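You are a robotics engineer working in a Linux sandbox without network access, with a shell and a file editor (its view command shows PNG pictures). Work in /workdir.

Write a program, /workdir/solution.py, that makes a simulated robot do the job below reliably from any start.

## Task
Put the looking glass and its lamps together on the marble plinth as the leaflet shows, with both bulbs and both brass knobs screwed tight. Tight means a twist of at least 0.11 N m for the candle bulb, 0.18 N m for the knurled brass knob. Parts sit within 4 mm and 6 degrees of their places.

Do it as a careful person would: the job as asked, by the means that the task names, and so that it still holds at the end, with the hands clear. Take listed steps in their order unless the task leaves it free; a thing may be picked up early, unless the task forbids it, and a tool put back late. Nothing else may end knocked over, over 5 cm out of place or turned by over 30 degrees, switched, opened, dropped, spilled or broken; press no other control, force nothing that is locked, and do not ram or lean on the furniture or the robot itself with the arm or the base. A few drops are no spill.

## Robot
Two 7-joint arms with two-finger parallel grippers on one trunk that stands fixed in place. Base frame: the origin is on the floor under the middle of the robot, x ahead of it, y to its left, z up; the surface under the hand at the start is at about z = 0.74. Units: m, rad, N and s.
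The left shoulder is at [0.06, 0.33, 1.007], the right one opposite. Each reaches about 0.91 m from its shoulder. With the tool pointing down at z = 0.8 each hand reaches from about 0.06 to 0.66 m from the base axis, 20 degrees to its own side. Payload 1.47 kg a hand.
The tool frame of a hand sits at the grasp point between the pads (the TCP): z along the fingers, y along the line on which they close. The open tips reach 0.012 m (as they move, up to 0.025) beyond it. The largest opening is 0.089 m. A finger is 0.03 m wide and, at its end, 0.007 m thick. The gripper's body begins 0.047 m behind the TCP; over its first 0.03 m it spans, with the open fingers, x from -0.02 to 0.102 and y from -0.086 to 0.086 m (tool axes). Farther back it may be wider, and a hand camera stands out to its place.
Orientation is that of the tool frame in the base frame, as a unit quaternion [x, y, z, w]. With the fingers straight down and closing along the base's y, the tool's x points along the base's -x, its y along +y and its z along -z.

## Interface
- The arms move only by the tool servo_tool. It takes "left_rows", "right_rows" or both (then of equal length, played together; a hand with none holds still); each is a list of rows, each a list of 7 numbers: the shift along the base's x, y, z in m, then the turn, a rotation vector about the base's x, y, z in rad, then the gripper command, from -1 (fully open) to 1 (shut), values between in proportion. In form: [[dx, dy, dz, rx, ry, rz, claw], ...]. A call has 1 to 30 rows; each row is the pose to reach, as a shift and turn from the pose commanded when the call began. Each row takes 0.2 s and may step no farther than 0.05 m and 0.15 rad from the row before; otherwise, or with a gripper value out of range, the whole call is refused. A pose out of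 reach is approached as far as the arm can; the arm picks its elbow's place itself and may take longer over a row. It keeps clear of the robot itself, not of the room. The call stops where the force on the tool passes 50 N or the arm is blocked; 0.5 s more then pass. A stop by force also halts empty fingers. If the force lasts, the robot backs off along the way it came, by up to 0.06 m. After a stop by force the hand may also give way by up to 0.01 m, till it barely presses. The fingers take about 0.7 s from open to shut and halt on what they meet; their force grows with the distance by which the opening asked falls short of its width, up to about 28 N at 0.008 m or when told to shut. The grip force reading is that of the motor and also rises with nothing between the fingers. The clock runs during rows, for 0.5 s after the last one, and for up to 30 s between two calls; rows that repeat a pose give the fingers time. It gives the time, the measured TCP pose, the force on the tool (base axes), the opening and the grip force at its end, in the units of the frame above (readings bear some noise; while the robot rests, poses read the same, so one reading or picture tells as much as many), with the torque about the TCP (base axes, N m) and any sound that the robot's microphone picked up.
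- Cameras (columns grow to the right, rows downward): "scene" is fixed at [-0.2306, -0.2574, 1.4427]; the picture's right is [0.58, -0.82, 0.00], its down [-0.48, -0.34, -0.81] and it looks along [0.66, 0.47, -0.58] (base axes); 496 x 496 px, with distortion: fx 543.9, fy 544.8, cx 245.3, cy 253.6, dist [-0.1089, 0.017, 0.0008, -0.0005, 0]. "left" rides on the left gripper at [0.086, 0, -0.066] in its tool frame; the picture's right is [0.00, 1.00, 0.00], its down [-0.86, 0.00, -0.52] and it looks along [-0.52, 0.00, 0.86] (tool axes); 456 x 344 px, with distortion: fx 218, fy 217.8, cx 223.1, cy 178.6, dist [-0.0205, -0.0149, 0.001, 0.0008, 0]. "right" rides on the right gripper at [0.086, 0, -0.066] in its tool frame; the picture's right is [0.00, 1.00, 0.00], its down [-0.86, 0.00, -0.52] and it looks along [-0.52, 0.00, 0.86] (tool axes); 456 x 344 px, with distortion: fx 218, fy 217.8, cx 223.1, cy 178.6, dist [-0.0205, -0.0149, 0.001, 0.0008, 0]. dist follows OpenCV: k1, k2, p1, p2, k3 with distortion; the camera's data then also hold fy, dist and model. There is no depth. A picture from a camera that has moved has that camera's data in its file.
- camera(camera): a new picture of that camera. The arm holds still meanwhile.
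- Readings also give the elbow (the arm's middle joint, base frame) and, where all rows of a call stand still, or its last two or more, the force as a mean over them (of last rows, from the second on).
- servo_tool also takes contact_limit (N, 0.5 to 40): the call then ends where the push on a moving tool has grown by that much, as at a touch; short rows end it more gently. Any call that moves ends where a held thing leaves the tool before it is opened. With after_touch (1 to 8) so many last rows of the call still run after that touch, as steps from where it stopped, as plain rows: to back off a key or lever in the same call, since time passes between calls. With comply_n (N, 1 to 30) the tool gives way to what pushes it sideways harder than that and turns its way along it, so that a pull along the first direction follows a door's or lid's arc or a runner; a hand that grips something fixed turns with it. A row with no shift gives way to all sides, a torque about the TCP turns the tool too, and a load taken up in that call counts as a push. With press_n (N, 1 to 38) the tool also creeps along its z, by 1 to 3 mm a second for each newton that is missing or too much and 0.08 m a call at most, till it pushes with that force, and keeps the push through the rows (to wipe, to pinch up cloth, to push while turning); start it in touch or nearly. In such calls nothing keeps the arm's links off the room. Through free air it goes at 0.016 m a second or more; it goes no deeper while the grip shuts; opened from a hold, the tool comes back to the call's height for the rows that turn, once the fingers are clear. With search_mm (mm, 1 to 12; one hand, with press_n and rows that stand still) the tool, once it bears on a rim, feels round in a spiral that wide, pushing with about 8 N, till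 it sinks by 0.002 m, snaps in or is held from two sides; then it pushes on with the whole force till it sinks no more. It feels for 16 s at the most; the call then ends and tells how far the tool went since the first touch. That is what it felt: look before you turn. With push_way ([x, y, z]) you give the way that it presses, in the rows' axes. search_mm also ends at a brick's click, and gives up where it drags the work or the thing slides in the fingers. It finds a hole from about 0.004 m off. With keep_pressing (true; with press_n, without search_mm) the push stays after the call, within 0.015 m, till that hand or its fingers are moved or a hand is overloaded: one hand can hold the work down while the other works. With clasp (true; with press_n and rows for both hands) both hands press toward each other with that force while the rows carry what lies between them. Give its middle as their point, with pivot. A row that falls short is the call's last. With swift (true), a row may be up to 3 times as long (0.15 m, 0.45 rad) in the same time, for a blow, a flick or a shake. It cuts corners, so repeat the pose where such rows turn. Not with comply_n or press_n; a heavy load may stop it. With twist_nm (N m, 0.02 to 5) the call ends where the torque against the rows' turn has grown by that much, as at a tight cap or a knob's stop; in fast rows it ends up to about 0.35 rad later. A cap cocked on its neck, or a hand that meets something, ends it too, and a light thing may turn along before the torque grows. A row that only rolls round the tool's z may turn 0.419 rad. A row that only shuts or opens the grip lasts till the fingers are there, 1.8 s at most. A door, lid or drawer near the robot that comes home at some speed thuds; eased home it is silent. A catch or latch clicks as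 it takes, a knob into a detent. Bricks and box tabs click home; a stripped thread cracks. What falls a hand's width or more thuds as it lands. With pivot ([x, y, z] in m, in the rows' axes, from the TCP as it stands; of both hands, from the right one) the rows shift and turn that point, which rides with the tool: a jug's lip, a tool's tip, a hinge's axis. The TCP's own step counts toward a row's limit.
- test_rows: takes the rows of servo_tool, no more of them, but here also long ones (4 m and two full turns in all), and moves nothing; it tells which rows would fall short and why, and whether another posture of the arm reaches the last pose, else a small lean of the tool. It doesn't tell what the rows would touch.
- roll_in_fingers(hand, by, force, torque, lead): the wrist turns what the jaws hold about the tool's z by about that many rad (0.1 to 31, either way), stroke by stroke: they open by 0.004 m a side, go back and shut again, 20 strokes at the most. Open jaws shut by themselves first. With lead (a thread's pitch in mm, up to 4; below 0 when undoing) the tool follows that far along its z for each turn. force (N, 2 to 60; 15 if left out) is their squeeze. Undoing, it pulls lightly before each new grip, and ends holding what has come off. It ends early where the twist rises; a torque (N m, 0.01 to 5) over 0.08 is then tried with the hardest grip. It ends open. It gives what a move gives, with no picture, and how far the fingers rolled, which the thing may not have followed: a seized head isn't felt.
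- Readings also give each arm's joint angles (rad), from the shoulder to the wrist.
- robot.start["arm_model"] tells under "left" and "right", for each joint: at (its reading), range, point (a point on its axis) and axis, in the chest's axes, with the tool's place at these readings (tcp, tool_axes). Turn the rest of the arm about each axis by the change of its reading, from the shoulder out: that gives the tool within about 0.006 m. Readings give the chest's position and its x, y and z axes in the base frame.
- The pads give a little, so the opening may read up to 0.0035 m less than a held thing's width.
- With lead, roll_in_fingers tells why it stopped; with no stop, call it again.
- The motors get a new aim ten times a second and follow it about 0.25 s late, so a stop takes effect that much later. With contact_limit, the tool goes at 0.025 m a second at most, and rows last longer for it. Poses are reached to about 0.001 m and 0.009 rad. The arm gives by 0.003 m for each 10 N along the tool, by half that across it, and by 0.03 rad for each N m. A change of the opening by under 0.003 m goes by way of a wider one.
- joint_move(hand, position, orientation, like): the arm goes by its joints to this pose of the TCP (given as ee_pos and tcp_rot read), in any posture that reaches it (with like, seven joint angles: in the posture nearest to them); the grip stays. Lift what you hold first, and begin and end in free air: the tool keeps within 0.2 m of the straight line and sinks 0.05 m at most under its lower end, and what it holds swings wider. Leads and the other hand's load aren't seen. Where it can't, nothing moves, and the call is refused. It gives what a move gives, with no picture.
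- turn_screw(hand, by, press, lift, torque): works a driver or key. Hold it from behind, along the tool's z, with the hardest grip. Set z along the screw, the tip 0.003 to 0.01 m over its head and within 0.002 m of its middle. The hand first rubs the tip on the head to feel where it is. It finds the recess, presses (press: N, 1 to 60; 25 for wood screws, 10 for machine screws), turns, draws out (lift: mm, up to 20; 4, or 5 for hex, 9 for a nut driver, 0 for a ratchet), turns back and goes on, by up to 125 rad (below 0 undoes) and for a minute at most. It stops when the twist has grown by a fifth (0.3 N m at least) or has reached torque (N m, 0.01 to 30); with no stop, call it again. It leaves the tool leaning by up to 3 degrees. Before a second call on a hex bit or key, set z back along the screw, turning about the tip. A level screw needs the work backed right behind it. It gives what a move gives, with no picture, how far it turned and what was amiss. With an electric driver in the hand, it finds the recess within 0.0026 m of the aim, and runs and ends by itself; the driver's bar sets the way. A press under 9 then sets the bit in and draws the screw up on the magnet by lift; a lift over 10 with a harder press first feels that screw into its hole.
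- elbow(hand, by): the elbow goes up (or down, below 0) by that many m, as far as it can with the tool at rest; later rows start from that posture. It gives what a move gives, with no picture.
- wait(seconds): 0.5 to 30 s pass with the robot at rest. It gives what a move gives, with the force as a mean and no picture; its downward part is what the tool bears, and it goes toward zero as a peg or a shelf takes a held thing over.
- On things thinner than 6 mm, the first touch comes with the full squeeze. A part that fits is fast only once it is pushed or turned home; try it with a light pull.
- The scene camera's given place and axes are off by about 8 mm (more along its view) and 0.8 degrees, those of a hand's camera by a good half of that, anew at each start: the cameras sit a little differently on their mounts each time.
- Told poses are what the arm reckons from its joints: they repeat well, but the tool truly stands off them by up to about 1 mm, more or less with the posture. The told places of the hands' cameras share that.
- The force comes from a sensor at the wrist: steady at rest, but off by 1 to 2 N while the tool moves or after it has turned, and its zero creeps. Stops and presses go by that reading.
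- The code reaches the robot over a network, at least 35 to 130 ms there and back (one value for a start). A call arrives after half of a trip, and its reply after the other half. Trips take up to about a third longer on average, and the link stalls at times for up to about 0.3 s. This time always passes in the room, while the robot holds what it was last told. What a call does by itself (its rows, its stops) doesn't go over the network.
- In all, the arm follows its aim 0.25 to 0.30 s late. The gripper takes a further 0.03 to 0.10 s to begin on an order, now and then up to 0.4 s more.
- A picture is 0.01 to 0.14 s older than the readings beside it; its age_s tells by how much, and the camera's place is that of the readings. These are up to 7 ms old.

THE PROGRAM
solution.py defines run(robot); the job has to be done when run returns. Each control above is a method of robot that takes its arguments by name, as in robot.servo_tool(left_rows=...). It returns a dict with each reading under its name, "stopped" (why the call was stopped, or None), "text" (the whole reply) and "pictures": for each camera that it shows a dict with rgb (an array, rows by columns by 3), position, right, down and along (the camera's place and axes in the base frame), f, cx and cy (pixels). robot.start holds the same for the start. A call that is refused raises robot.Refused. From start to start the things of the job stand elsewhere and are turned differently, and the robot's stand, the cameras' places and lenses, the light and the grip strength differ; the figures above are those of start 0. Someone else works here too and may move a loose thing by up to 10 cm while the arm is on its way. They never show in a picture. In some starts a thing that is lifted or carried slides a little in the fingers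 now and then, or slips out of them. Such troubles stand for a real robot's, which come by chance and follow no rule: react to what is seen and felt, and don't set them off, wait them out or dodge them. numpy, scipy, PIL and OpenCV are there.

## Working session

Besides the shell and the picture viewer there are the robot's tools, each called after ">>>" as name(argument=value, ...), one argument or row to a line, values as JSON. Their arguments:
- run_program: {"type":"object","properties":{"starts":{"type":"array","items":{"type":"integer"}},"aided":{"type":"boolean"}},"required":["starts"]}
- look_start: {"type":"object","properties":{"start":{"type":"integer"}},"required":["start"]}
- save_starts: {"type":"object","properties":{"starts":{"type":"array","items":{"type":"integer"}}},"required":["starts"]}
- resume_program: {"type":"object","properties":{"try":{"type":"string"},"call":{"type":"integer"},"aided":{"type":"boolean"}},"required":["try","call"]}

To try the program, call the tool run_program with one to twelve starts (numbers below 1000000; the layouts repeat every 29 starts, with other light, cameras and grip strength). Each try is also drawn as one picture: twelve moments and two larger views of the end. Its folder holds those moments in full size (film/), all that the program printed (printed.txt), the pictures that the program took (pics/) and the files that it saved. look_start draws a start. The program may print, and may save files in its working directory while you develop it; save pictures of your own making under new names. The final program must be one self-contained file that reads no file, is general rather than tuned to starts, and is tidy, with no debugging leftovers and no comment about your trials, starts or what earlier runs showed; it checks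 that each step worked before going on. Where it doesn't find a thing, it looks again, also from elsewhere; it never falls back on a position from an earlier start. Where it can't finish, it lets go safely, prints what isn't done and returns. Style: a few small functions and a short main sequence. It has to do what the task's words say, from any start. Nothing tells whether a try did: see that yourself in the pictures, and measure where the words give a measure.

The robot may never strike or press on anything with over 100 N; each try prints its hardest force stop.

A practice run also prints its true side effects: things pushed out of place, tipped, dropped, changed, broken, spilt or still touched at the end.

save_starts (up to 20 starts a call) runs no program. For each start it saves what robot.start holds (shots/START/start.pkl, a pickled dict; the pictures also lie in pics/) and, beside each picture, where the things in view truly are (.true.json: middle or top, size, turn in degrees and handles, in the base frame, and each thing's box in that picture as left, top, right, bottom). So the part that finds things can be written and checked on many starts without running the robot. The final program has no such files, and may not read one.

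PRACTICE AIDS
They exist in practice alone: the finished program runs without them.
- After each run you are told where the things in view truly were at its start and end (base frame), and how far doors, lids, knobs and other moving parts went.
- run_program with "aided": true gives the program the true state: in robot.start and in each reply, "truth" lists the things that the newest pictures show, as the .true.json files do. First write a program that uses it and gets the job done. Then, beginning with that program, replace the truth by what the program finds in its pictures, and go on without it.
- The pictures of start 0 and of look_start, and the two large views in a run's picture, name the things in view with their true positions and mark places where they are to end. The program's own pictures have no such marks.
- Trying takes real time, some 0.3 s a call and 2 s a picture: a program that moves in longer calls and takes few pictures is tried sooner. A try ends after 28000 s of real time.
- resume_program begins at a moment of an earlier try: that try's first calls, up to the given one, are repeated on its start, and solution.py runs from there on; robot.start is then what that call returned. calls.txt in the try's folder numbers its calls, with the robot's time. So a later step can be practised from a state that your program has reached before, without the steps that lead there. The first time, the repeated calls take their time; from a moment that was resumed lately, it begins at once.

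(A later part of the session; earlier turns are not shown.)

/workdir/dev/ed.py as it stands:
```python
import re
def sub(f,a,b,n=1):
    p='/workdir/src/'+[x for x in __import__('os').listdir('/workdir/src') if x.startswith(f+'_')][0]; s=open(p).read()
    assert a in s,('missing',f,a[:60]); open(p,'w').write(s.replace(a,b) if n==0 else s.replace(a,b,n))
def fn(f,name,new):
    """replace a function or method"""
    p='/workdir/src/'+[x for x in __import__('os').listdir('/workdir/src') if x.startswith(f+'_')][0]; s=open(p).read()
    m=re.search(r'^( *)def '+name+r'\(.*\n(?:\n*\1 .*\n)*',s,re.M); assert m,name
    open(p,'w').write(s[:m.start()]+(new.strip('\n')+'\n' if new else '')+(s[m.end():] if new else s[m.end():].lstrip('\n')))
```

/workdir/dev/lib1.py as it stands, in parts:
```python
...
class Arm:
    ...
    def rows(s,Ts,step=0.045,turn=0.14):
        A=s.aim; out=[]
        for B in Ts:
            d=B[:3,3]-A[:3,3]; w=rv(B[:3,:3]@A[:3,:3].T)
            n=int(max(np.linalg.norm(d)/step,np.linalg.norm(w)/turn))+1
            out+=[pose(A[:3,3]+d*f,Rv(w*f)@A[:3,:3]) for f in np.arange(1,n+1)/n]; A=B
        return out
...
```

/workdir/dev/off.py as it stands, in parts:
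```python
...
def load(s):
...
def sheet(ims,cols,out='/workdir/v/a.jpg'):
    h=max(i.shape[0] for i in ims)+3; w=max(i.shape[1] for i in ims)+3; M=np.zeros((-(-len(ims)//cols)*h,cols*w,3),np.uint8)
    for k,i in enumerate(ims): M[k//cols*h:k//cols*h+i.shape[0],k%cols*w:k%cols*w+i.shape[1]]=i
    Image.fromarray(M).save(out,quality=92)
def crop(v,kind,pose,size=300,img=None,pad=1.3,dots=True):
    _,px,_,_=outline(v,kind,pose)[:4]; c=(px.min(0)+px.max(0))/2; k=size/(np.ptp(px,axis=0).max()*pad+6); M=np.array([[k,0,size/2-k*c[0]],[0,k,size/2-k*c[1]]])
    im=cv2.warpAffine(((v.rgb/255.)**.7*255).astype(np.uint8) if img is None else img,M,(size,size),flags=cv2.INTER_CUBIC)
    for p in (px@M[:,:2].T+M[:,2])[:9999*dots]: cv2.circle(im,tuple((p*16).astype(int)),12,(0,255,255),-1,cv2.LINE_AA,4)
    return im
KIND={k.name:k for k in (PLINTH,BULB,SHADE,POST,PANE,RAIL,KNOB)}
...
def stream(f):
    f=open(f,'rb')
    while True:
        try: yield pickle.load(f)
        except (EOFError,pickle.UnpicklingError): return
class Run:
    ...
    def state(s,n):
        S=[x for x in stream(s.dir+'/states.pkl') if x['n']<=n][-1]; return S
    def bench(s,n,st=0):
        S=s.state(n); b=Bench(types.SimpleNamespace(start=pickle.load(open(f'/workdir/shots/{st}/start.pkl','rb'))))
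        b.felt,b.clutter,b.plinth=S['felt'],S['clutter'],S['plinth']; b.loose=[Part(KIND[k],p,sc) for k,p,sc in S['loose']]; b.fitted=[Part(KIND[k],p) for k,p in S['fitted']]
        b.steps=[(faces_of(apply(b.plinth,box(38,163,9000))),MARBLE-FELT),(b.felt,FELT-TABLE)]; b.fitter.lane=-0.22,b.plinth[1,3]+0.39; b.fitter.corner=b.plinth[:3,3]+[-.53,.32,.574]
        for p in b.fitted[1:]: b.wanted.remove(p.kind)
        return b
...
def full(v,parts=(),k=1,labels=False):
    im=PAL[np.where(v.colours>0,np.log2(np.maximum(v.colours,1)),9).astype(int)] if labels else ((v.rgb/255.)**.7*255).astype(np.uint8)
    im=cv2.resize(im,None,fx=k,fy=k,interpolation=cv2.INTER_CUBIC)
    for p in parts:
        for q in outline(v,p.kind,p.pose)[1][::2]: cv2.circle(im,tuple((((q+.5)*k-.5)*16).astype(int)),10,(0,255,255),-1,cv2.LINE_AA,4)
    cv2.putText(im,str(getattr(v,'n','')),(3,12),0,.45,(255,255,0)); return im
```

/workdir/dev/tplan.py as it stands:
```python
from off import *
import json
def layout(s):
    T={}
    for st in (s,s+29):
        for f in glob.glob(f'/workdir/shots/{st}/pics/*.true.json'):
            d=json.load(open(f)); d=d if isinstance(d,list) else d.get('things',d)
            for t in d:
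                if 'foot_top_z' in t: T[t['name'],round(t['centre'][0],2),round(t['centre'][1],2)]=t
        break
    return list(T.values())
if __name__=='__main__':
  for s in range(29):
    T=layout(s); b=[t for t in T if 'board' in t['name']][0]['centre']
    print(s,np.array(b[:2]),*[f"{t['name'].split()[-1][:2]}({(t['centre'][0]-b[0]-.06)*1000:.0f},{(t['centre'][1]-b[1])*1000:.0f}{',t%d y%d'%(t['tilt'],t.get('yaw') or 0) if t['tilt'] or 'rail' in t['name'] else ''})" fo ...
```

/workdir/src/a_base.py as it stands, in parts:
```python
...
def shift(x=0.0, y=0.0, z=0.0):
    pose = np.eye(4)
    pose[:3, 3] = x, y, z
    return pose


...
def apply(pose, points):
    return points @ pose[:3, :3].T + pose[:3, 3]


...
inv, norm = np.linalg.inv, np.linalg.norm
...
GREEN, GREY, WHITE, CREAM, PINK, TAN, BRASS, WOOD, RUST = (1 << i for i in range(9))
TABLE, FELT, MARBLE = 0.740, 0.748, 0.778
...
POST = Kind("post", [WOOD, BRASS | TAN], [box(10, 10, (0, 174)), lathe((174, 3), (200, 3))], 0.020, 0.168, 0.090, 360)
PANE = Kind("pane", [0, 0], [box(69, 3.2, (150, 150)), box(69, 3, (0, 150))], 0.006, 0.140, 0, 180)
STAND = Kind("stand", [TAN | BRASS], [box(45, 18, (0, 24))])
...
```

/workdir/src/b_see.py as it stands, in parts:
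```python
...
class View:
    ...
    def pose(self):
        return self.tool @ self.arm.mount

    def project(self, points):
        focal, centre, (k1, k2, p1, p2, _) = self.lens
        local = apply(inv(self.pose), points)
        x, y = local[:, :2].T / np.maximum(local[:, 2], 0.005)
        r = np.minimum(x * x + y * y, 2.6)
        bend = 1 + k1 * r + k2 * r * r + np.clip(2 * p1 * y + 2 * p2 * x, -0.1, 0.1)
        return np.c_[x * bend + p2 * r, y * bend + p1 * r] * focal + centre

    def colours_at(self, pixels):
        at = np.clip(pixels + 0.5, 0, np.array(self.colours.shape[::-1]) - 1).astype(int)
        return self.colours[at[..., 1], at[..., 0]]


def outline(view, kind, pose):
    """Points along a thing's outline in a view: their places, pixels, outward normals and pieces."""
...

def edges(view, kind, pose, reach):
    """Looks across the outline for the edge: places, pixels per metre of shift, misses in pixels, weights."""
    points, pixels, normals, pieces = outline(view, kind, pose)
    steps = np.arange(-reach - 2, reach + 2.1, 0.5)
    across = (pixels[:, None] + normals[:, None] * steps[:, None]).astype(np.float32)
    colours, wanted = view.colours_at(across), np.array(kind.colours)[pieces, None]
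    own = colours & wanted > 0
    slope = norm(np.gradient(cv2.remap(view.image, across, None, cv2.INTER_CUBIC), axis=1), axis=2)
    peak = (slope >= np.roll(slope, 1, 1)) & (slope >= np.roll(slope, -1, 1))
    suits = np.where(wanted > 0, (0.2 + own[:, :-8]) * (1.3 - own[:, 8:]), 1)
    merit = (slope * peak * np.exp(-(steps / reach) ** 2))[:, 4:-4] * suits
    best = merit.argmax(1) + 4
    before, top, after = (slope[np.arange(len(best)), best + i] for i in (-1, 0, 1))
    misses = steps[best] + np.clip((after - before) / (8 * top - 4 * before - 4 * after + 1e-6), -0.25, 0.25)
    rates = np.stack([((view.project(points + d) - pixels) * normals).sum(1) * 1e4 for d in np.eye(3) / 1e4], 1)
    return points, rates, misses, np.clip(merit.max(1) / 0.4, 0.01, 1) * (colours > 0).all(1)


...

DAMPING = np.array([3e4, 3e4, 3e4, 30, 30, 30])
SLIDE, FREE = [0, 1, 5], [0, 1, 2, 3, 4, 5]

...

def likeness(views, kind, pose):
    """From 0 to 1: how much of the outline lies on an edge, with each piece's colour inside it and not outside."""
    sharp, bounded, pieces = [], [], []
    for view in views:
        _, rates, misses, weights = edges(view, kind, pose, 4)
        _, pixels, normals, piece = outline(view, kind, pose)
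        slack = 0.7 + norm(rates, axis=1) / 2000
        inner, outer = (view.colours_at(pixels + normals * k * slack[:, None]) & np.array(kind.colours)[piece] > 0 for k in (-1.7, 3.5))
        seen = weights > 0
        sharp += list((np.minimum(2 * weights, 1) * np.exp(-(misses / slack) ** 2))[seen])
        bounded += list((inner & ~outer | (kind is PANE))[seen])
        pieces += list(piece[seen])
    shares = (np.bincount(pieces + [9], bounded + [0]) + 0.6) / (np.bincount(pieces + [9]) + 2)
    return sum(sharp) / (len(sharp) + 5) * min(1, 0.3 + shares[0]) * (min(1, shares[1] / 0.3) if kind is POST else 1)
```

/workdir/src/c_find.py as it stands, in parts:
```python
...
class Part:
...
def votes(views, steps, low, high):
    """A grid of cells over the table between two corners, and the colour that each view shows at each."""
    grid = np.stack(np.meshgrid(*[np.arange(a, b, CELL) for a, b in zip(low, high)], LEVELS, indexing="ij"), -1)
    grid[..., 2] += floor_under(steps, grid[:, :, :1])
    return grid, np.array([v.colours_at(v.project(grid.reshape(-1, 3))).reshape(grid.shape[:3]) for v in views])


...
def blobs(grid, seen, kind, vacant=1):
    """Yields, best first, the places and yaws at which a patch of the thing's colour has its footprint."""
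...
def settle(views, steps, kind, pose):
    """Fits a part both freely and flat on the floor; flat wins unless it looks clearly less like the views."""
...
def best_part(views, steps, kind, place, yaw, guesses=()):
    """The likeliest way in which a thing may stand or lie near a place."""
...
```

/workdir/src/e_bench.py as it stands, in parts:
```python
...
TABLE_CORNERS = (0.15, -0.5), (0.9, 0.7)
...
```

```bash
cd /workdir && cp -r src dev/src_024 && cat dev/off.py dev/t6.py dev/ksim.py; cat dev/summ.sh dev/lg.sh dev/rw.sh; ls; ls runs 2>/dev/null | tail -30
```

```text
import sys,glob,pickle,time,types
import numpy as np
np.set_printoptions(precision=3,suppress=True,linewidth=200)
exec(compile(''.join(open(f).read() for f in sorted(glob.glob('/workdir/src/*.py'))),'src','exec'))
from PIL import Image
MOUNT0=shift(0.0863,0,-0.066)@turn(y=-31.13)@turn(z=90)
def load(s):
    D=pickle.load(open(f'/workdir/runs/017_start{s}/survey.pkl' if isinstance(s,int) else s,'rb'))
    A={h:types.SimpleNamespace(side=h,mount=MOUNT0.copy(),white=None,load=None) for h in('left','right')}; V=[]
    for h in A:
        S=[l for l in D['log'] if l['hand']==h and l['tag']=='survey']
        if S: l=S[4+(h=='right')]; a=A[h]; a.pose=l['T']; a.opening=l['w']; View(a,l['pic'])
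    for l in D['log']:
        a=A[l['hand']]; a.pose=l['T']; a.opening=l['w']; v=View(a,l['pic']); v.rgb=l['pic']['rgb']; v.tag=l['tag']; v.truth=l['truth']; V.append(v)
    return A,V
def truths(V):
    T={}
    for v in V:
        for t in v.truth:
            if 'foot_top_z' in t: T[t['name'],round(t['centre'][0],3),round(t['centre'][1],3)]=t
    return list(T.values())
PAL=np.array([(0,110,0),(90,90,160),(200,200,200),(255,255,200),(255,100,255),(200,160,100),(255,220,0),(200,50,0),(0,255,255),(0,0,0)],np.uint8)
def sheet(ims,cols,out='/workdir/v/a.jpg'):
    h=max(i.shape[0] for i in ims)+3; w=max(i.shape[1] for i in ims)+3; M=np.zeros((-(-len(ims)//cols)*h,cols*w,3),np.uint8)
    for k,i in enumerate(ims): M[k//cols*h:k//cols*h+i.shape[0],k%cols*w:k%cols*w+i.shape[1]]=i
    Image.fromarray(M).save(out,quality=92)
def crop(v,kind,pose,size=300,img=None,pad=1.3,dots=True):
    _,px,_,_=outline(v,kind,pose)[:4]; c=(px.min(0)+px.max(0))/2; k=size/(np.ptp(px,axis=0).max()*pad+6); M=np.array([[k,0,size/2-k*c[0]],[0,k,size/2-k*c[1]]])
    im=cv2.warpAffine(((v.rgb/255.)**.7*255).astype(np.uint8) if img is None else img,M,(size,size),flags=cv2.INTER_CUBIC)
    for p in (px@M[:,:2].T+M[:,2])[:9999*dots]: cv2.circle(im,tuple((p*16).astype(int)),12,(0,255,255),-1,cv2.LINE_AA,4)
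    return im
KIND={k.name:k for k in (PLINTH,BULB,SHADE,POST,PANE,RAIL,KNOB)}
def mid(kind,pose):
    P=np.vstack(kind.pieces); return apply(pose,(P.min(0)+P.max(0))/2)
def stream(f):
    f=open(f,'rb')
    while True:
        try: yield pickle.load(f)
        except (EOFError,pickle.UnpicklingError): return
class Run:
    def __init__(s,r,st):
        s.dir=f'/workdir/runs/{r:03d}_start{st}'; s.L=list(stream(s.dir+'/views.pkl')); s.c={}
        s.A={h:types.SimpleNamespace(side=h,mount=[l for l in s.L if l['hand']==h][-1]['mount'],white=[l for l in s.L if l['hand']==h][-1]['white']) for h in {l['hand'] for l in s.L}}
    def __getitem__(s,i):
        if isinstance(i,slice): return [s[j] for j in range(*i.indices(len(s.L)))]
        if i not in s.c:
            l=s.L[i]; a=s.A[l['hand']]; a.pose=l['T']; a.opening=l["w"]; a.load=l["load"]; pic=dict(l['pic'],rgb=cv2.imdecode(l['pic']['png'],1)); v=View(a,pic); v.rgb=pic['rgb']; v.tag=l['tag']; v.truth=l['truth']; v.n=i; v.w=l['w']
            v.load=l['load'] and Part(KIND[l['load'][0]],l['load'][1]); s.c[i]=v
        return s.c[i]
    def state(s,n):
        S=[x for x in stream(s.dir+'/states.pkl') if x['n']<=n][-1]; return S
    def bench(s,n,st=0):
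        S=s.state(n); b=Bench(types.SimpleNamespace(start=pickle.load(open(f'/workdir/shots/{st}/start.pkl','rb'))))
        b.felt,b.clutter,b.plinth=S['felt'],S['clutter'],S['plinth']; b.loose=[Part(KIND[k],p,sc) for k,p,sc in S['loose']]; b.fitted=[Part(KIND[k],p) for k,p in S['fitted']]
        b.steps=[(faces_of(apply(b.plinth,box(38,163,9000))),MARBLE-FELT),(b.felt,FELT-TABLE)]; b.fitter.lane=-0.22,b.plinth[1,3]+0.39; b.fitter.corner=b.plinth[:3,3]+[-.53,.32,.574]
        for p in b.fitted[1:]: b.wanted.remove(p.kind)
        return b
def true_of(v,kind,pose):
    T=[t for t in v.truth if t['name'].endswith(kind.name) and 'centre' in t]; c=mid(kind,pose)
    return min(T,key=lambda t:norm(t['centre']-c)) if T else None
def full(v,parts=(),k=1,labels=False):
    im=PAL[np.where(v.colours>0,np.log2(np.maximum(v.colours,1)),9).astype(int)] if labels else ((v.rgb/255.)**.7*255).astype(np.uint8)
    im=cv2.resize(im,None,fx=k,fy=k,interpolation=cv2.INTER_CUBIC)
    for p in parts:
        for q in outline(v,p.kind,p.pose)[1][::2]: cv2.circle(im,tuple((((q+.5)*k-.5)*16).astype(int)),10,(0,255,255),-1,cv2.LINE_AA,4)
    cv2.putText(im,str(getattr(v,'n','')),(3,12),0,.45,(255,255,0)); return im
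from off import *
import off
cv2.setNumThreads(1)
def coh(views,pose):
    out=[]
    for v in views:
        for side in (-1,1):
            P=[v.project(apply(pose,np.c_[np.linspace(-.066,.066,60),np.full(60,side*.003),np.full(60,.15)]))][0]
            d=P[-1]-P[0]; n=np.array([d[1],-d[0]])/norm(d); ok=v.colours_at(P)>0
            if ok.sum()<20: continue
            A=cv2.remap(v.image,(P[ok,None]+n*np.arange(-2,2.1,.5)[:,None]).astype(np.float32),None,cv2.INTER_CUBIC); g=np.gradient(A,axis=1)
            out.append(np.mean(norm(ndimage.uniform_filter1d(g,15,axis=0),axis=2).max(1)))
    return np.mean(np.minimum(out,.4)) if out else 0
for r,st in eval(sys.argv[1]):
    R=Run(r,st); rows=[]
    for S in stream(R.dir+'/states.pkl'):
        n=S['n']; b=R.bench(n,st%29)
        if any(p.kind is PANE for p in b.fitted): break
        V=R[:20] if n==20 else R[n-4:n]; c=np.mean([v.tool[:2,3] for v in V],0); grid,seen=votes(V,b.steps,*(TABLE_CORNERS if n==20 else (c-.22,c+.22))); T=b.plinth[:2,3]+[.07,.285]
        for pl,yaw in itertools.islice(blobs(grid,seen,STAND),8 if n==20 else 4):
            if n>20 and norm(pl-c)>.16: continue
            p=best_part(V,b.steps,PANE,pl,yaw); pt=np.array([[*pl,MARBLE]]); W=sorted(V, key=lambda v: norm(v.pose[:3, 3] - pt) + (v.colours_at(v.project(pt))[0] == 0))[:6]
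            rows.append((r,st,n,norm(p.place-T),norm(c-T),p.score,likeness(W,STAND,p.pose),coh(W,p.pose)))
    pickle.dump(rows,open(f'/tmp/pane_{r}_{st}.pkl','wb'))
# kinematic simulation of the whole job with mocked vision; reports clearances
import off,tsim,tk3,io,contextlib,traceback
from off import *
from tk import servo
PAR=np.array([-0.4723, 0.3237, 0.0747, 0.0642, 0.0631, 0.0364])
class Fake:
    class Refused(Exception): pass
    def __init__(s,st): s.st=st; s.start=pickle.load(open(f'/workdir/shots/{st}/start.pkl','rb')); s.R={k:v for k,v in s.start.items() if k!='pictures'}; s.worst={}; s.calls=0; s.out=[]
    def note(s,key,v,q):
        if v<s.worst.get(key,(9,))[0]: s.worst[key]=v,'/'.join(f.name for f in traceback.extract_stack() if f.filename=='src' and f.name not in('run','call','travel','move','take','close_views'))+':'+s.kind,q[:6].round(2)
    def put(s,h,q):
        arm=s.b.arms[h=='right']; T,_,pv=arm.forward(q); s.R[h+'_ee_pos']=T[:3,3]; s.R[h+'_tcp_rot']=Rotation.from_matrix(T[:3,:3]).as_quat(); s.R[h+'_joint angles']=q
        if h=='left':
            c=tk3.clr(tk3.frame(q,s.st)[None],PAR)[0]
            if s.calls>2 or c<s.c0-0.002: s.note('rail',c,q); s.note('rail'+sys._getframe(1).f_code.co_name[0],c,q)
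            s.note('wall',tk3.BOARD[s.st%29][1]+.63-max(pv[5][1]+.13,apply(T,hand(.089).points)[:,1].max()),q)
        s.note('limit',min((q-arm.limits[:,0]).min(),(arm.limits[:,1]-q).min())+.06,q); return T
    def reply(s): s.calls+=1; return dict(s.R,stopped=None)
    def wait(s,**k): return s.reply()
    def servo_tool(s,left_rows=None,right_rows=None,**k):
        h='left' if left_rows else 'right'; arm=s.b.arms[h=='right']; q=np.array(s.R[h+'_joint angles']); T=arm.forward(q)[0]; rows=left_rows or right_rows; last=np.zeros(6)
        for i,r in enumerate(rows):
            if i<len(rows)-1 and norm(r[:6]-last)<0.02: continue
            last=np.array(r[:6]); g=moved(T,last); q2=servo(arm,q,g); s.note('jerk',1-abs(q2-q).max(),q); q=q2; s.note('miss',-norm(gap(s.put(h,q),g)),q)
        s.R[h+'_gripper_width']=s.width if rows[-1][6]==1 else (1-rows[-1][6])/2*FULL_OPENING; return s.reply()
    def joint_move(s,hand,position,orientation,like):
        q=np.array(s.R[hand+'_joint angles']); arm=s.b.arms[hand=='right']; O=np.vstack([p.cloud for p in s.b.loose+s.b.fitted]+[s.b.clutter]); tree=KDTree(O[O[:,2]>.8])
        P=np.r_[off.hand(.06).points,arm.load.cloud[::5] if arm.load else np.zeros((0,3))]
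        for t in np.linspace(0,1,int(abs(like-q).max()/.12)+2)[1:]:
            T=s.put(hand,q+(like-q)*t); s.note('things',tree.query(apply(T,P))[0].min(),q)
        return s.reply()
def sim(st,seed=None):
    F=Fake(st); b=F.b=tsim.bench_of(st%29); b.arms=b.fitter,b.helper=Arm(F,'left'),Arm(F,'right'); F.kind=''; F.c0=tk3.clr(tk3.frame(b.fitter.joints,st)[None],PAR)[0]; rng=np.random.default_rng(seed)
    if seed is not None:
        for p in b.loose:
            for _ in range(20*(rng.random()<.4 and p.kind is not PANE)):
                P=moved(p.pose,[*turn(z=rng.uniform(0,360))[:2,0]*rng.uniform(.04,.1),0,0,0,0]); P=shift(*p.place)@turn(z=rng.uniform(-25,25))@shift(*-p.place)@P; c=apply(P,p.kind.cloud)
                if KDTree(np.vstack([o.cloud for o in b.loose+b.fitted if o is not p]+[b.clutter])[:,:2]).query(c[:,:2])[0].min()>.02 and distance(b.felt,c).max()<0.01: p.pose=P; break
    def explore():
        b.views_of_table(b.fitter); b.views_around(b.fitter,b.plinth[:2,3]); aside,*ends=apply(b.plinth,np.array([[-0.03,-0.12,0],[0,-0.1,0],[0,0.1,0]]))[:,:2]
        b.views_of_table(b.helper); b.views_around(b.helper,aside); b.fitter.lane=-0.22,b.plinth[1,3]+.39; b.fitter.corner=b.plinth[:3,3]+[-.53,.32,.574]; [b.close_views(b.fitter,e,0) for e in ends]
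    b.explore=explore; b.notice=lambda *a:None
    def plan_(bench,room,part,goal):
        F.width,F.kind=part.kind.width,part.kind.name; r=plan(bench,room,part,goal); c=room.crowding(r[1],part.kind.width+SLACK)
        F.out.append(('c' if goal is None else '')+part.kind.name[:2]+r[0].side[0].upper()+('t' if lean(part.pose)<12 and lean(r[1]@DOWN)>5 else '')+(f'({c:.0f})' if c>2.5 else '')+'.'*r[3]); return r
    def screw(arm): arm.let_go(); return True
    def lower_(arm,pose,start,*a,**k): arm.bring(pose); return 0
    vars(off).update(votes=lambda *a:(),Bench=lambda r:b,plan=plan_,best_part=lambda *a:Part(a[2],a[5][0]),likeness=lambda *a:1,fit=lambda v,k,p,*a:p,face_groove=lambda *a:None,screw_in=screw,lower=lower_); Arm.look=lambda s:None
    with contextlib.redirect_stdout(io.StringIO()) as o: off.run(F)
    LIM=dict(rail=-1,rails=.022,railj=.022,wall=.02,limit=0.0,jerk=.45,miss=-.002,things=.012)
    print(st,f'calls {F.calls} rail {F.worst["rail"][0]*1000:.0f}',*[x for x in F.out if len(x)!=4 or x[-1]!='.'],*[l for l in o.getvalue().split('\n') if l and 'together' not in l][:3])
    for k,(v,w,q) in F.worst.items():
        if v<LIM[k]: print(f'    {k} {v:.3f} {w} {q}')
    sys.stdout.flush()
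if __name__=='__main__':
    for st in eval(sys.argv[1]): sim(st,int(sys.argv[2])+st if len(sys.argv)>2 else None)
cd /workdir/runs; for d in $1_start*; do echo "${d#*start}: $(grep -E "TROUBLE|leant|CUT|Error" $d/log.txt | sed -E 's/^\[[0-9]+\|(c[0-9]+)\|(v[0-9]+)\] +/\1\2 /; s/TROUBLE //' | cut -c1-95 | uniq -f1 -c | sed -E 's/^ +//' | head -${2:-6} | tr '\n' ';') $(grep -c 'put together' $d/log.txt)"; done
awk -F'[|]c' -v a=$2 -v b=$3 '/^\[/{split($2,x,"|"); if (x[1]>=a && x[1]<=b) print}' /workdir/runs/$1/log.txt | sed -E 's/^\[[0-9]+\|/[/; s/ +/ /g' | cut -c1-${4:-150}
awk -v a=$2 -v b=$3 '$1>=a && $1<=b' /workdir/runs/$1/raw.txt | sed -E 's/ M \[[^]]*\]//; s/_tool|_move//; s/, / /g' | cut -c1-${4:-210}
__pycache__
dev
pics
runs
shots
solution.py
src
start0
v
022_start0
022_start1
022_start10
022_start18
022_start21
022_start25
022_start28
022_start3
022_start5
022_start6
023_start0
023_start1
023_start18
023_start21
023_start25
023_start3
023_start6
023_start9
024_start21
024_start3
024_start30
024_start35
024_start39
024_start42
024_start5
024_start52
024_start54
024_start55
024_start56
024_start57
```

```bash
cd /workdir && cat dev/treg.py; cat dev/tk3.py | head -40
```

```text
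# replay every survey/scan of a run through notice(); list errors and false/missed parts
from off import *
cv2.setNumThreads(1)
r=int(sys.argv[1])
for st in map(int,sys.argv[2:]):
    R=Run(r,st); SS=list(stream(R.dir+'/states.pkl')); E=[]; t0=time.time()
    for k,S in enumerate(SS):
        n=S['n']; b=R.bench(n,st%29); tag=R.L[n-1]['tag']
        if k==0 or 'table' in tag:
            V=R[:n] if k==0 else R[n-12:n]; b.loose=[]
            if k==0: b.felt=None; b.steps=b.steps[:1]
            b.survey(V); new=b.loose
            if any(map(b.lacks,b.wanted)): print(st,n,'survey lacks',[x.name for x in set(b.wanted) if b.lacks(x)])
        else:
            i=n
            while i>n-4 and 'around' in R.L[i-1]['tag']: i-=1
            V=R[i:n]; prev=[Part(KIND[a],p,s) for a,p,s in SS[k-1]['loose']]; fresh=[p for p in b.loose if not any(np.allclose(p.pose,q.pose) for q in prev)]
            c=np.mean([v.tool[:2,3] for v in V],0); c=min(fresh,key=lambda p:norm(p.place-c)).place if fresh else c
            gone=[p for p in b.loose if norm(p.place-c)<0.12]; b.loose=old=[p for p in b.loose if p not in gone]
            b.notice(V,*votes(V,b.steps,c-0.22,c+0.22),[],c); new=[p for p in b.loose if p not in old]
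            for p in gone:
                if not any(q.kind is p.kind and norm(q.place-p.place)<0.02 for q in new): print(st,n,'LOST',p.kind.name,p.place,round(p.score,2),round(norm(p.place-c),3))
        T=types.SimpleNamespace(truth=[t for v in V for t in v.truth])
        for p in new:
            t=true_of(T,p.kind,p.pose)
            if t is None: continue
            e=norm(mid(p.kind,p.pose)-t['centre'])*1000; dl=abs(lean(p.pose)-t['tilt']); dl=min(dl,abs(180-lean(p.pose)-t['tilt'])) if p.kind in(SHADE,RAIL) else dl; E.append(e)
            if e>(6 if k==0 else 3.5) or dl>10: print(st,n,'BAD',p.kind.name,p.place,f's {p.score:.2f} e {e:.1f} lean {lean(p.pose):.0f}/{t["tilt"]}')
    print(st,'n',len(E),'median',np.median(E).round(1),f'{(time.time()-t0)/len(SS):.1f}s each',flush=True)
from tplan import *
from tk import *
a=arm_of(1); SG=np.sign(a.axes[3]@np.cross([0,0,1],a.pivots[5]-a.pivots[0]))
BOARD={s:np.array([t for t in layout(s) if 'felt' in t['name']][0]['centre'][:2]) for s in range(29)}
def frame(q,s):
    _,ax,pv=a.forward(q); side=SG*ax[3]; f=ax[4]*np.sign(ax[4]@(pv[5]-pv[3])); return np.array([pv[3]-[*BOARD[s%29],0],f,side,np.cross(f,side)])
def clr(F,p):
    x0,y0,sA,R,sM,uM=p; L=np.array([[0,sA,0],[.03,(sA+sM)/2,uM/2],[.06,sM,uM],[.09,sM/2,(uM+.0775)/2],[.12,0,.0775],[.18,0,.0775]])
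    P=F[:,None,0]+L@F[:,1:]; dx,dy,dz=P[...,0]-x0,P[...,1]-y0,P[...,2]-1.352
    return np.sqrt(np.minimum(np.maximum(dx,0)**2+dy**2,dx**2+np.minimum(dy,0)**2)+dz**2).min(1)-R
if __name__=='__main__':
    free=[frame(arm_of(s).joints,s) for s in range(29)]; hit=[]
    for d in sorted(glob.glob('/workdir/runs/02[123]_start*')):
        r,s=map(int,re.findall(r'(\d+)_start(\d+)',d)[0]); C={int(c) for c in re.findall(r'\|c(\d+)\|.*forearm leant',open(d+'/log.txt').read())}
        try: R=[x for x in raw(r,s) if x['h']=='left']
        except Exception as e: continue
        prev=arm_of(s).joints
        for x in R:
            if x['c'] in C:
                if 'blocked' in x['txt']: hit.append(frame(x['q'],s)); print(r,s,x['c'],hit[-1][0],x['q'][:4])
            else: free+=[frame(prev+(x['q']-prev)*t,s) for t in ((.33,.66,1) if abs(x['q']-prev)[:3].max()>.2 else (1,))]
            prev=x['q']
    free=np.array(free); hit=np.array(hit); p0=np.array([-.47,.34,.065,.06,.04,.04]); sd=np.array([.03,.02,.015,.01,.02,.02]); free=free[clr(free,p0)<0.08]; print(len(free))
    from scipy.optimize import minimize
    f=lambda z:(z**2).sum()+((clr(hit,p0+z*sd)/.004)**2).sum()+(np.minimum(clr(free,p0+z*sd)-.002,0)**2).sum()/.002**2
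    p=p0+sd*minimize(f,np.zeros(6),method='Powell').x; print(p.round(4).tolist(),clr(hit,p),np.sort(clr(free,p))[:12]); print([(s,round(1000*clr(frame(arm_of(s).joints,s)[None],p)[0])) for s in range(29)])
```

```bash
cd /workdir; grep -n "pane" runs/024_start52/log.txt | sed -E 's/ +/ /g' | cut -c1-170 | head -24; cat dev/t7.py | head -20
```

```text
10:[86|c68|v20] found 0.41 pane@[0.5405 0.4646 0.823 ] lean 0.0 ERR [ 5.5 11.6 0. ] true tilt 0 yaw 90.6/-90.0
27:[323|c153|v40] found 0.43 pane@[ 0.3177 -0.0824 0.823 ] lean 0.0 ERR [-217.3 -535.4 0. ] true tilt 0 yaw 99.6/-90.0
71:[854|c422|v88] == MOVE pane [0.4653 0.1679 0.778 ] real 1146 cpu 79
72:[877|c437|v92] found 0.38 pane@[ 0.3201 -0.1524 0.8255] lean 0.2 ERR [-214.9 -605.4 2.5] true tilt 0 yaw 90.3/-90.0
73:[902|c451|v96] found 0.40 pane@[ 0.3509 -0.0959 0.823 ] lean 0.0 ERR [-184.1 -548.9 0. ] true tilt 0 yaw -179.5/-90.0
74:[925|c465|v100] found 0.36 pane@[ 0.3199 -0.0517 0.823 ] lean 0.0 ERR [-215.1 -504.7 0. ] true tilt 0 yaw 90.4/-90.0
75:[950|c481|v104] found 0.38 pane@[ 0.3209 -0.0524 0.823 ] lean 0.0 ERR [-214.1 -505.4 0. ] true tilt 0 yaw 89.4/-90.0
77:[966|c492|v106] approach pane@[ 0.3211 -0.0526 0.823 ] lean 0.0 ERR [-213.9 -505.6 0. ] true tilt 0 yaw 89.5/-90.0 like [0.39, 0.44]
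78:[969|c494|v106] TROUBLE the fingers missed the pane
79:Trying again: the fingers missed the pane.
80:[987|c509|v110] found 0.39 pane@[ 0.3211 -0.0523 0.823 ] lean 0.0 ERR [-213.9 -505.3 0. ] true tilt 0 yaw 89.3/-90.0
82:[1007|c520|v112] approach pane@[ 0.3216 -0.0555 0.823 ] lean 0.0 ERR [-213.4 -508.5 0. ] true tilt 0 yaw 80.8/-90.0 like [0.42, 0.49]
83:[1009|c522|v112] TROUBLE the fingers missed the pane
84:Trying again: the fingers missed the pane.
85:[1028|c537|v116] found 0.38 pane@[ 0.3597 -0.1477 0.823 ] lean 0.0 ERR [-175.3 -600.7 0. ] true tilt 0 yaw 0.9/-90.0
86:[1053|c552|v120] found 0.38 pane@[ 0.36 -0.086 0.823] lean 0.0 ERR [-175. -539. 0.] true tilt 0 yaw 17.9/-90.0
87:[1077|c566|v124] found 0.33 pane@[ 0.3118 -0.0528 0.823 ] lean 0.0 ERR [-223.2 -505.8 0. ] true tilt 0 yaw 89.8/-90.0
88:[1101|c581|v128] found 0.43 pane@[ 0.3128 -0.054 0.8197] lean 1.0 ERR [-222.2 -507. -3.3] true tilt 0 yaw 90.0/-90.0
90:[1121|c592|v130] approach pane@[ 0.3143 -0.0538 0.823 ] lean 0.0 ERR [-220.7 -506.8 0. ] true tilt 0 yaw 81.2/-90.0 like [0.43, 0.59]
91:[1123|c594|v130] TROUBLE the fingers missed the pane
92:Trying again: the fingers missed the pane.
93:[1142|c609|v134] found 0.37 pane@[ 0.3176 -0.0916 0.823 ] lean 0.0 ERR [-217.4 -544.6 0. ] true tilt 0 yaw 92.3/-90.0
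94:[1166|c624|v138] found 0.38 pane@[ 0.3581 -0.0898 0.8243] lean 1.4 ERR [-176.9 -542.8 1.3] true tilt 0 yaw -0.5/-90.0
95:[1189|c638|v142] found 0.34 pane@[ 0.3189 -0.0876 0.823 ] lean 0.0 ERR [-216.1 -540.6 0. ] true tilt 0 yaw 107.1/-90.0
import pickle,glob,numpy as np
np.set_printoptions(precision=2,suppress=True,linewidth=200)
A=np.array([r for f in glob.glob('/tmp/pane_*.pkl') for r in pickle.load(open(f,'rb'))])
for name,m in dict(true_survey=(A[:,3]<.005)&(A[:,2]==20),true_scan=(A[:,3]<.005)&(A[:,2]>20)&(A[:,4]<.05),true_side=(A[:,3]<.005)&(A[:,2]>20)&(A[:,4]>.05),misfit=(A[:,3]>.005)&(A[:,3]<.06),false=A[:,3]>.06).items():
    print(name,m.sum(),*[np.percentile(A[m,k],[0,5,50,95,100]) for k in range(5,A.shape[1])] if m.any() else '')
```

```bash
cd /workdir/dev && cat > t8.py <<'E'
from off import *
R=Run(24,52); S=R.state(20); p=[Part(KIND[k],P) for k,P,s in S['loose'] if k=='pane'][0]
pt=np.array([[*p.place,MARBLE]]); W=sorted(R[:20], key=lambda v: norm(v.pose[:3, 3] - pt) + (v.colours_at(v.project(pt))[0] == 0))[:6]
sheet([crop(v,PANE,p.pose,330) for v in W],3)
E
python t8.py
```

```text
(no output)
```

View /workdir/v/a.jpg

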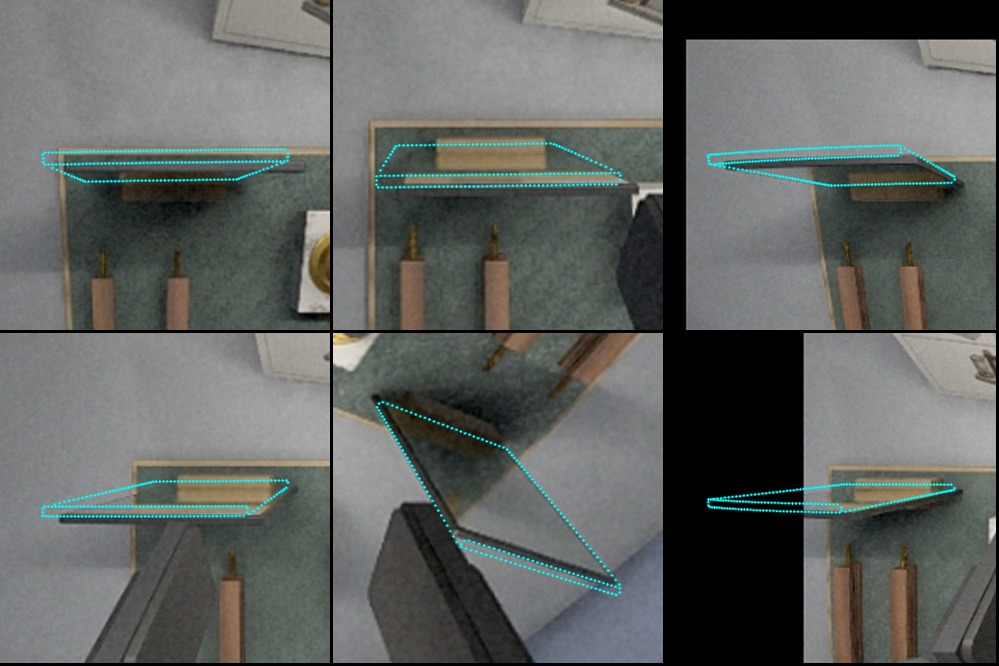

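```bash
cd /workdir/dev && python - <<'E'
from ed import *
sub('b','def edges(view, kind, pose, reach):','def edges(view, kind, pose, reach, run=1):')
sub('b','''    slope = norm(np.gradient(cv2.remap(view.image, across, None, cv2.INTER_CUBIC), axis=1), axis=2)
''','''    shades = ndimage.uniform_filter1d(cv2.remap(view.image, across, None, cv2.INTER_CUBIC), run, axis=0)
    slope = norm(np.gradient(shades, axis=1), axis=2)
''')
sub('b','edges(view, kind, pose, 4)','edges(view, kind, pose, 4, RUN if kind is PANE else 1)')
sub('b','DAMPING = ','RUN = 1\nDAMPING = ')
E
cat > t6.py <<'E'
from off import *
import off
cv2.setNumThreads(1)
for r,st in eval(sys.argv[1]):
    R=Run(r,st); rows=[]
    for S in stream(R.dir+'/states.pkl'):
        n=S['n']; b=R.bench(n,st%29)
        if any(p.kind is PANE for p in b.fitted) or n>130: break
        V=R[:20] if n==20 else R[n-4:n]; c=np.mean([v.tool[:2,3] for v in V],0); grid,seen=votes(V,b.steps,*(TABLE_CORNERS if n==20 else (c-.22,c+.22))); T=b.plinth[:2,3]+[.07,.285]
        for pl,yaw in itertools.islice(blobs(grid,seen,STAND),8 if n==20 else 4):
            if n>20 and norm(pl-c)>.16: continue
            off.RUN=1; p=best_part(V,b.steps,PANE,pl,yaw); pt=np.array([[*pl,MARBLE]]); W=sorted(V, key=lambda v: norm(v.pose[:3, 3] - pt) + (v.colours_at(v.project(pt))[0] == 0))[:6]
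            C=[p]+[settle(W,b.steps,PANE,p.pose@shift(x,y)) for x in (-.012,0,.012) for y in (-.006,0,.006) if x or y]
            row=[]
            for q in C:
                s=[]
                for off.RUN in (1,5,11,21): s.append(likeness(W,PANE,q.pose))
                row.append((r,st,n,norm(q.place-T),norm(c-T),*np.array(s)*q.score/max(s[0],1e-6)))
            rows.append(row)
    pickle.dump(rows,open(f'/tmp/pane2_{r}_{st}.pkl','wb'))
E
export OMP_NUM_THREADS=1; (time python t6.py "[(24,s) for s in (52,3,5,21,30,35)]" &  python t6.py "[(24,s) for s in (42,54,55,56,57,39)]"; wait) 2>&1 | tail -5
cat > t7.py <<'E'
import pickle,glob,numpy as np
np.set_printoptions(precision=2,suppress=True,linewidth=200)
B=np.array([r for f in glob.glob('/tmp/pane2_*.pkl') for r in pickle.load(open(f,'rb'))])
for k in range(5,9):
  for use in ([0],[0,4,5],[0,2,4,5,7],range(9)):
    C=B[:,list(use)]; A=C[np.arange(len(C)),C[...,k].argmax(1)]
    print(k,len(use),*[f'{name} {m.sum()} {np.percentile(A[m,k],q) if m.any() else ""}' for name,(m,q) in dict(survey=((A[:,3]<.004)&(A[:,2]==20),[0,50]),scan=((A[:,3]<.004)&(A[:,2]>20),[0,5,50]),misfit=((A[:,3]>.004)&(A[:,3]<.06),[0,50,100]),false=(A[:,3]>.06,[50,95,100])).items()])
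E
python t7.py
```

```text
real	5m20.688s
user	5m16.566s
sys	0m1.112s
5 1 survey 17 [0.53 0.67] scan 14 [0.58 0.58 0.61] misfit 56 [0.24 0.42 0.58] false 251 [0.33 0.43 0.47]
5 3 survey 19 [0.53 0.67] scan 15 [0.58 0.58 0.61] misfit 53 [0.24 0.42 0.58] false 251 [0.34 0.44 0.47]
5 5 survey 21 [0.54 0.68] scan 19 [0.53 0.57 0.61] misfit 47 [0.24 0.43 0.59] false 251 [0.35 0.45 0.47]
5 9 survey 21 [0.54 0.68] scan 19 [0.53 0.57 0.61] misfit 46 [0.25 0.44 0.59] false 252 [0.35 0.45 0.49]
6 1 survey 17 [0.54 0.67] scan 14 [0.57 0.58 0.62] misfit 56 [0.2  0.38 0.58] false 251 [0.27 0.37 0.44]
6 3 survey 19 [0.54 0.67] scan 15 [0.57 0.58 0.61] misfit 53 [0.21 0.4  0.58] false 251 [0.29 0.39 0.45]
6 5 survey 21 [0.55 0.69] scan 19 [0.54 0.57 0.62] misfit 47 [0.21 0.39 0.59] false 251 [0.3  0.4  0.45]
6 9 survey 21 [0.55 0.69] scan 19 [0.54 0.57 0.62] misfit 47 [0.22 0.42 0.59] false 251 [0.31 0.41 0.45]
7 1 survey 17 [0.55 0.69] scan 14 [0.59 0.59 0.63] misfit 56 [0.17 0.38 0.58] false 251 [0.26 0.36 0.5 ]
7 3 survey 19 [0.55 0.69] scan 15 [0.58 0.59 0.63] misfit 53 [0.17 0.4  0.58] false 251 [0.28 0.38 0.5 ]
7 5 survey 21 [0.55 0.69] scan 19 [0.54 0.58 0.63] misfit 47 [0.17 0.4  0.6 ] false 251 [0.3  0.41 0.5 ]
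7 9 survey 21 [0.55 0.69] scan 19 [0.54 0.58 0.63] misfit 47 [0.18 0.42 0.6 ] false 251 [0.31 0.41 0.53]
8 1 survey 17 [0.56 0.7 ] scan 14 [0.61 0.62 0.65] misfit 56 [0.16 0.38 0.63] false 251 [0.26 0.38 0.53]
8 3 survey 19 [0.57 0.71] scan 15 [0.59 0.6  0.65] misfit 53 [0.16 0.44 0.63] false 251 [0.29 0.41 0.53]
8 5 survey 21 [0.57 0.71] scan 19 [0.55 0.59 0.65] misfit 47 [0.16 0.41 0.62] false 251 [0.3  0.44 0.53]
8 9 survey 21 [0.57 0.71] scan 19 [0.55 0.59 0.65] misfit 47 [0.16 0.44 0.62] false 251 [0.32 0.45 0.53]
```

```bash
cd /workdir/dev && cp src_024/b_see.py ../src/b_see.py && cat > t6.py <<'E'
from off import *
import off
cv2.setNumThreads(1)
for r,st in eval(sys.argv[1]):
    R=Run(r,st); rows=[]
    for S in stream(R.dir+'/states.pkl'):
        n=S['n']; b=R.bench(n,st%29)
        if any(p.kind is PANE for p in b.fitted) or n>130: break
        V=R[:20] if n==20 else R[n-4:n]; c=np.mean([v.tool[:2,3] for v in V],0); grid,seen=votes(V,b.steps,*(TABLE_CORNERS if n==20 else (c-.22,c+.22))); T=b.plinth[:2,3]+[.07,.285]
        for pl,yaw in itertools.islice(blobs(grid,seen,STAND),8 if n==20 else 4):
            if n>20 and norm(pl-c)>.16: continue
            p=best_part(V,b.steps,PANE,pl,yaw); pt=np.array([[*pl,MARBLE]]); W=sorted(V, key=lambda v: norm(v.pose[:3, 3] - pt) + (v.colours_at(v.project(pt))[0] == 0))[:6]
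            rows.append((r,st,n,norm(p.place-T),norm(c-T),p.score,p.pose,[v.n for v in W]))
    pickle.dump(rows,open(f'/tmp/pane3_{r}_{st}.pkl','wb'))
E
export OMP_NUM_THREADS=1; (time python t6.py "[(24,s) for s in (52,3,5,21,30,35)]+[(23,s) for s in (0,1,9)]" &  python t6.py "[(24,s) for s in (42,54,55,56,57,39)]+[(23,s) for s in (6,18,25)]"; wait) 2>&1 | tail -3
cat > t7.py <<'E'
from off import *
out=[]
for f in glob.glob('/tmp/pane3_*.pkl'):
    rows=pickle.load(open(f,'rb')); R=Run(*rows[0][:2])
    for r,st,n,e,ec,s,P,W in rows:
        L=[];I=[]
        for v in (R[i] for i in W):
            px=v.project(apply(P,np.c_[np.linspace(-.064,.064,40),np.zeros(40),np.full(40,.15)])); c=v.colours_at(px); L+=list(c[c>0]); I+=list(np.log(cv2.remap(v.image,np.float32([px]),None,1)[0][c>0].mean(1)))
        L=np.array(L+[0],int); I=np.array(I+[0])
        out.append((n,e,s,(L&(GREY|WHITE)>0).mean(),(L&(GREY|WHITE|PINK|CREAM)>0).mean(),np.mean(abs(I-np.median(I))<.06),np.exp(np.median(I)*2)))
A=np.array(out)
for name,m in dict(survey=(A[:,1]<.004)&(A[:,0]==20),scan=(A[:,1]<.004)&(A[:,0]>20),misfit=(A[:,1]>.004)&(A[:,1]<.06),false=A[:,1]>.06,false_hi=(A[:,1]>.06)&(A[:,2]>.38)).items():
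    print(name,m.sum(),*[np.percentile(A[m,k],[0,5,50,95,100]).round(2) for k in range(2,A.shape[1])])
pickle.dump(A,open('/tmp/A.pkl','wb'))
E
python t7.py
```

```text
real	2m7.722s
user	2m5.352s
sys	0m1.361s
survey 25 [0.52 0.53 0.65 0.72 0.74] [0.98 0.98 0.99 1.   1.  ] [0.99 0.99 0.99 1.   1.  ] [0.1  0.24 0.37 0.49 0.5 ] [37.17 37.79 45.69 61.27 75.72]
scan 20 [0.54 0.57 0.61 0.65 0.66] [0.97 0.97 0.99 0.99 0.99] [0.99 0.99 0.99 0.99 0.99] [0.16 0.17 0.23 0.41 0.51] [30.23 31.24 38.11 65.28 68.32]
misfit 89 [0.24 0.3  0.42 0.52 0.58] [0.14 0.22 0.84 0.99 0.99] [0.19 0.32 0.88 0.99 0.99] [0.   0.06 0.18 0.35 0.51] [ 32.73  35.19  55.84 104.37 113.8 ]
false 353 [0.04 0.07 0.33 0.43 0.52] [0.   0.12 0.48 0.87 0.99] [0.   0.22 0.58 0.94 0.99] [0.   0.09 0.27 0.58 1.  ] [  1.    37.35  72.99 108.89 199.13]
false_hi 71 [0.38 0.38 0.41 0.47 0.52] [0.   0.05 0.52 0.81 0.85] [0.   0.18 0.59 0.89 0.96] [0.   0.09 0.26 0.54 0.78] [ 17.34  25.29  67.36 106.43 199.13]
```

```bash
cd /workdir/dev && python - <<'E'
from ed import *
fn('b','likeness','''
def likeness(views, kind, pose):
    """From 0 to 1: how much of the outline lies on an edge, with each piece's colour inside it and not outside."""
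    sharp, bounded, pieces = [], [], []
    for view in views:
        _, rates, misses, weights = edges(view, kind, pose, 4)
        _, pixels, normals, piece = outline(view, kind, pose)
        slack, own, seen = 0.7 + norm(rates, axis=1) / 2000, np.array(kind.colours)[piece], weights > 0
        inner, outer = (view.colours_at(pixels + normals * k * slack[:, None]) for k in (-1.7, 3.5))
        sharp += list((np.minimum(2 * weights, 1) * np.exp(-(misses / slack) ** 2))[seen])
        bounded += list((inner & (GREY | WHITE) > 0 if kind is PANE else (inner & own > 0) & (outer & own == 0))[seen])
        pieces += list(piece[seen])
    main, second, *_ = (np.bincount(pieces + [9], bounded + [0]) + 0.6) / (np.bincount(pieces + [9]) + 2)
    coloured = main ** 2 if kind is PANE else min(1, 0.3 + main) * (min(1, second / 0.3) if kind is POST else 1)
    return sum(sharp) / (len(sharp) + 5) * coloured
''')
E
cat > t7.py <<'E'
from off import *
cv2.setNumThreads(1)
out=[]
for f in sorted(glob.glob('/tmp/pane3_*.pkl'))[int(sys.argv[1])::2]:
    rows=pickle.load(open(f,'rb')); R=Run(*rows[0][:2]); b=R.bench(20,rows[0][1]%29)
    for r,st,n,e,ec,s,P,W in rows:
        W=[R[i] for i in W]; T=b.plinth[:2,3]+[.07,.285]
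        C=[Part(PANE,P,likeness(W,PANE,P))]+[settle(W,b.steps,PANE,P@shift(x,y)) for x,y in ((0,.006),(0,-.006),(.012,0),(-.012,0))]
        out.append([(r*100+st,n,norm(q.place-T),ec,q.score) for q in C])
pickle.dump(out,open(f'/tmp/A{sys.argv[1]}.pkl','wb'))
E
export OMP_NUM_THREADS=1; python t7.py 0 & python t7.py 1; wait
cat > t9.py <<'E'
import pickle,numpy as np
np.set_printoptions(precision=2,suppress=True,linewidth=200)
B=np.array(pickle.load(open('/tmp/A0.pkl','rb'))+pickle.load(open('/tmp/A1.pkl','rb')))
for use in (1,3,5):
    C=B[:,:use]; A=C[np.arange(len(C)),C[...,4].argmax(1)]
    print(use,*[f'{name} {m.sum()} {np.percentile(A[m,4],q)}' for name,(m,q) in dict(survey=((A[:,2]<.004)&(A[:,1]==20),[0,50]),scan=((A[:,2]<.004)&(A[:,1]>20),[0,5,50]),misfit=((A[:,2]>.004)&(A[:,2]<.06),[0,50,100]),false=(A[:,2]>.06,[50,95,99,100])).items()])
    for key in sorted({(a[0],a[1]) for a in A if a[1]==20 or a[3]<.06}):
        a=max((a for a in A if (a[0],a[1])==key),key=lambda a:a[4])
        if a[2]>.004: print('   ',a*[1,1,1000,1,1])
E
python t9.py
```

```text
1 survey 25 [0.49 0.6 ] scan 20 [0.52 0.54 0.58] misfit 89 [0.01 0.29 0.49] false 353 [0.07 0.24 0.32 0.34]
3 survey 27 [0.51 0.61] scan 21 [0.5  0.52 0.58] misfit 86 [0.01 0.3  0.54] false 353 [0.09 0.26 0.33 0.38]
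5 survey 34 [0.51 0.62] scan 27 [0.5  0.5  0.58] misfit 73 [0.01 0.23 0.54] false 353 [0.1  0.28 0.33 0.38]
```

```bash
cd /workdir; sh dev/summ.sh 024 | cut -c1-330; c=$(grep -m1 "met something" runs/024_start54/log.txt | sed -E 's/.*\|c([0-9]+)\|.*/\1/'); sh dev/lg.sh 024_start54 $((c-25)) $((c+130)) 170
```

```text
21:  1
3: 1 c658v126 the pane is not in its place;11 c840v176 the fingers missed the pane;1 c1268v276 the pane could not be fitted;1 c1269v276 CUT; 0
30: 1 c436v91 the post is not where it was seen;1 c714v142 the knob is not where it was seen; 1
35: 1 c510v104 the post is not where it was seen; 1
39: 1 c552v100 the bulb could not be fitted; 0
42: 1 c333v62 the shade does not go into its place;1 c639v110 the post does not go into its place;1 c716v122 joint_move left ['the left forearm leant on something, up to 138 N', 'stopped (left ha;1 c716v122 stopped (left hand): the arm was blocked (forearm on something outside); the commanded;1 c717v122 servo_tool left ['the lef
5: 1 c346v66 the shade does not go into its place;1 c546v102 the post slipped out of the fingers;1 c785v148 the knob is not where it was seen;1 c828v158 the knob slipped out of the fingers; 1
52: 12 c494v106 the fingers missed the pane;1 c1041v236 the pane could not be fitted;1 c1042v236 CUT; 0
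54: 3 c399v85 the hand met something on its way to the knob;1 c671v136 the knob is not where it was seen; 1
55:  1
56: 1 c320v71 the hand met something on its way to the post; 1
57: 1 c632v127 the knob is not where it was seen; 1
[c376|v80] confirm 0.51 [ 0.1 5.8 -3.5] goal post@[0.5152 0.0443 0.856 ] lean 0.0 ERR [ 0.2 -0.7 0. ] true tilt 0 yaw -179.9/90.0
[c376|v80] == MOVE knob None real 1006 cpu 78
[c391|v84] found 0.60 knob@[0.6569 0.0822 0.7546] lean 180.0 ERR [0.9 0.2 0.6] true tilt 180
[c391|v84] plan left pick [0.654 0.087] yaw 120 tilt 30 c 10.1 -> [ 0.36 -0. 0.762] lean 92 
[c399|v85] TROUBLE the hand met something on its way to the knob
[c414|v89] found 0.57 knob@[0.6568 0.0822 0.7546] lean 180.0 ERR [0.8 0.2 0.6] true tilt 180
[c414|v89] plan left pick [0.654 0.087] yaw 120 tilt 30 c 13.0 -> [ 0.36 -0. 0.762] lean 92 
[c422|v90] TROUBLE the hand met something on its way to the knob
[c437|v94] found 0.63 knob@[0.6569 0.0818 0.7546] lean 180.0 ERR [ 0.9 -0.2 0.6] true tilt 180
[c437|v94] plan right pick [0.657 0.076] yaw -90 tilt 30 c 16.4 -> [ 0.49 -0.185 0.762] lean 92 
[c446|v95] TROUBLE the hand met something on its way to the knob
[c461|v99] found 0.65 knob@[0.6565 0.0821 0.7546] lean 180.0 ERR [0.5 0.1 0.6] true tilt 180
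[c461|v99] plan left pick [0.654 0.087] yaw 120 tilt 30 c 15.9 -> [ 0.36 -0. 0.762] lean 92 
[c472|v101] approach knob@[0.6562 0.0827 0.7546] lean 180.0 ERR [0.2 0.7 0.6] true tilt 180 like [0.8, 0.53]
[c480|v101] lower -> 6.1 [0.1, 0.2, 0.1]
[c483|v101] == MOVE post [0.5149 0.1923 0.756 ] real 1198 cpu 90
[c499|v105] found 0.59 post@[0.4248 0.4683 0.758 ] lean 90.0 ERR [-0.2 0.3 0. ] true tilt 90 yaw -72.3/-90.0
[c499|v105] plan left pick [0.391 0.468] yaw 0 tilt 30 c 0.3 -> [0.45 0.46 0.748] lean 0 
[c511|v107] approach post@[0.4248 0.4681 0.758 ] lean 90.0 ERR [-0.2 0.1 0. ] true tilt 90 yaw 91.7/-90.0 like [0.85, 0.46]
[c519|v107] lower -> 0.2 [0.1, 0.2, 0.7]
```

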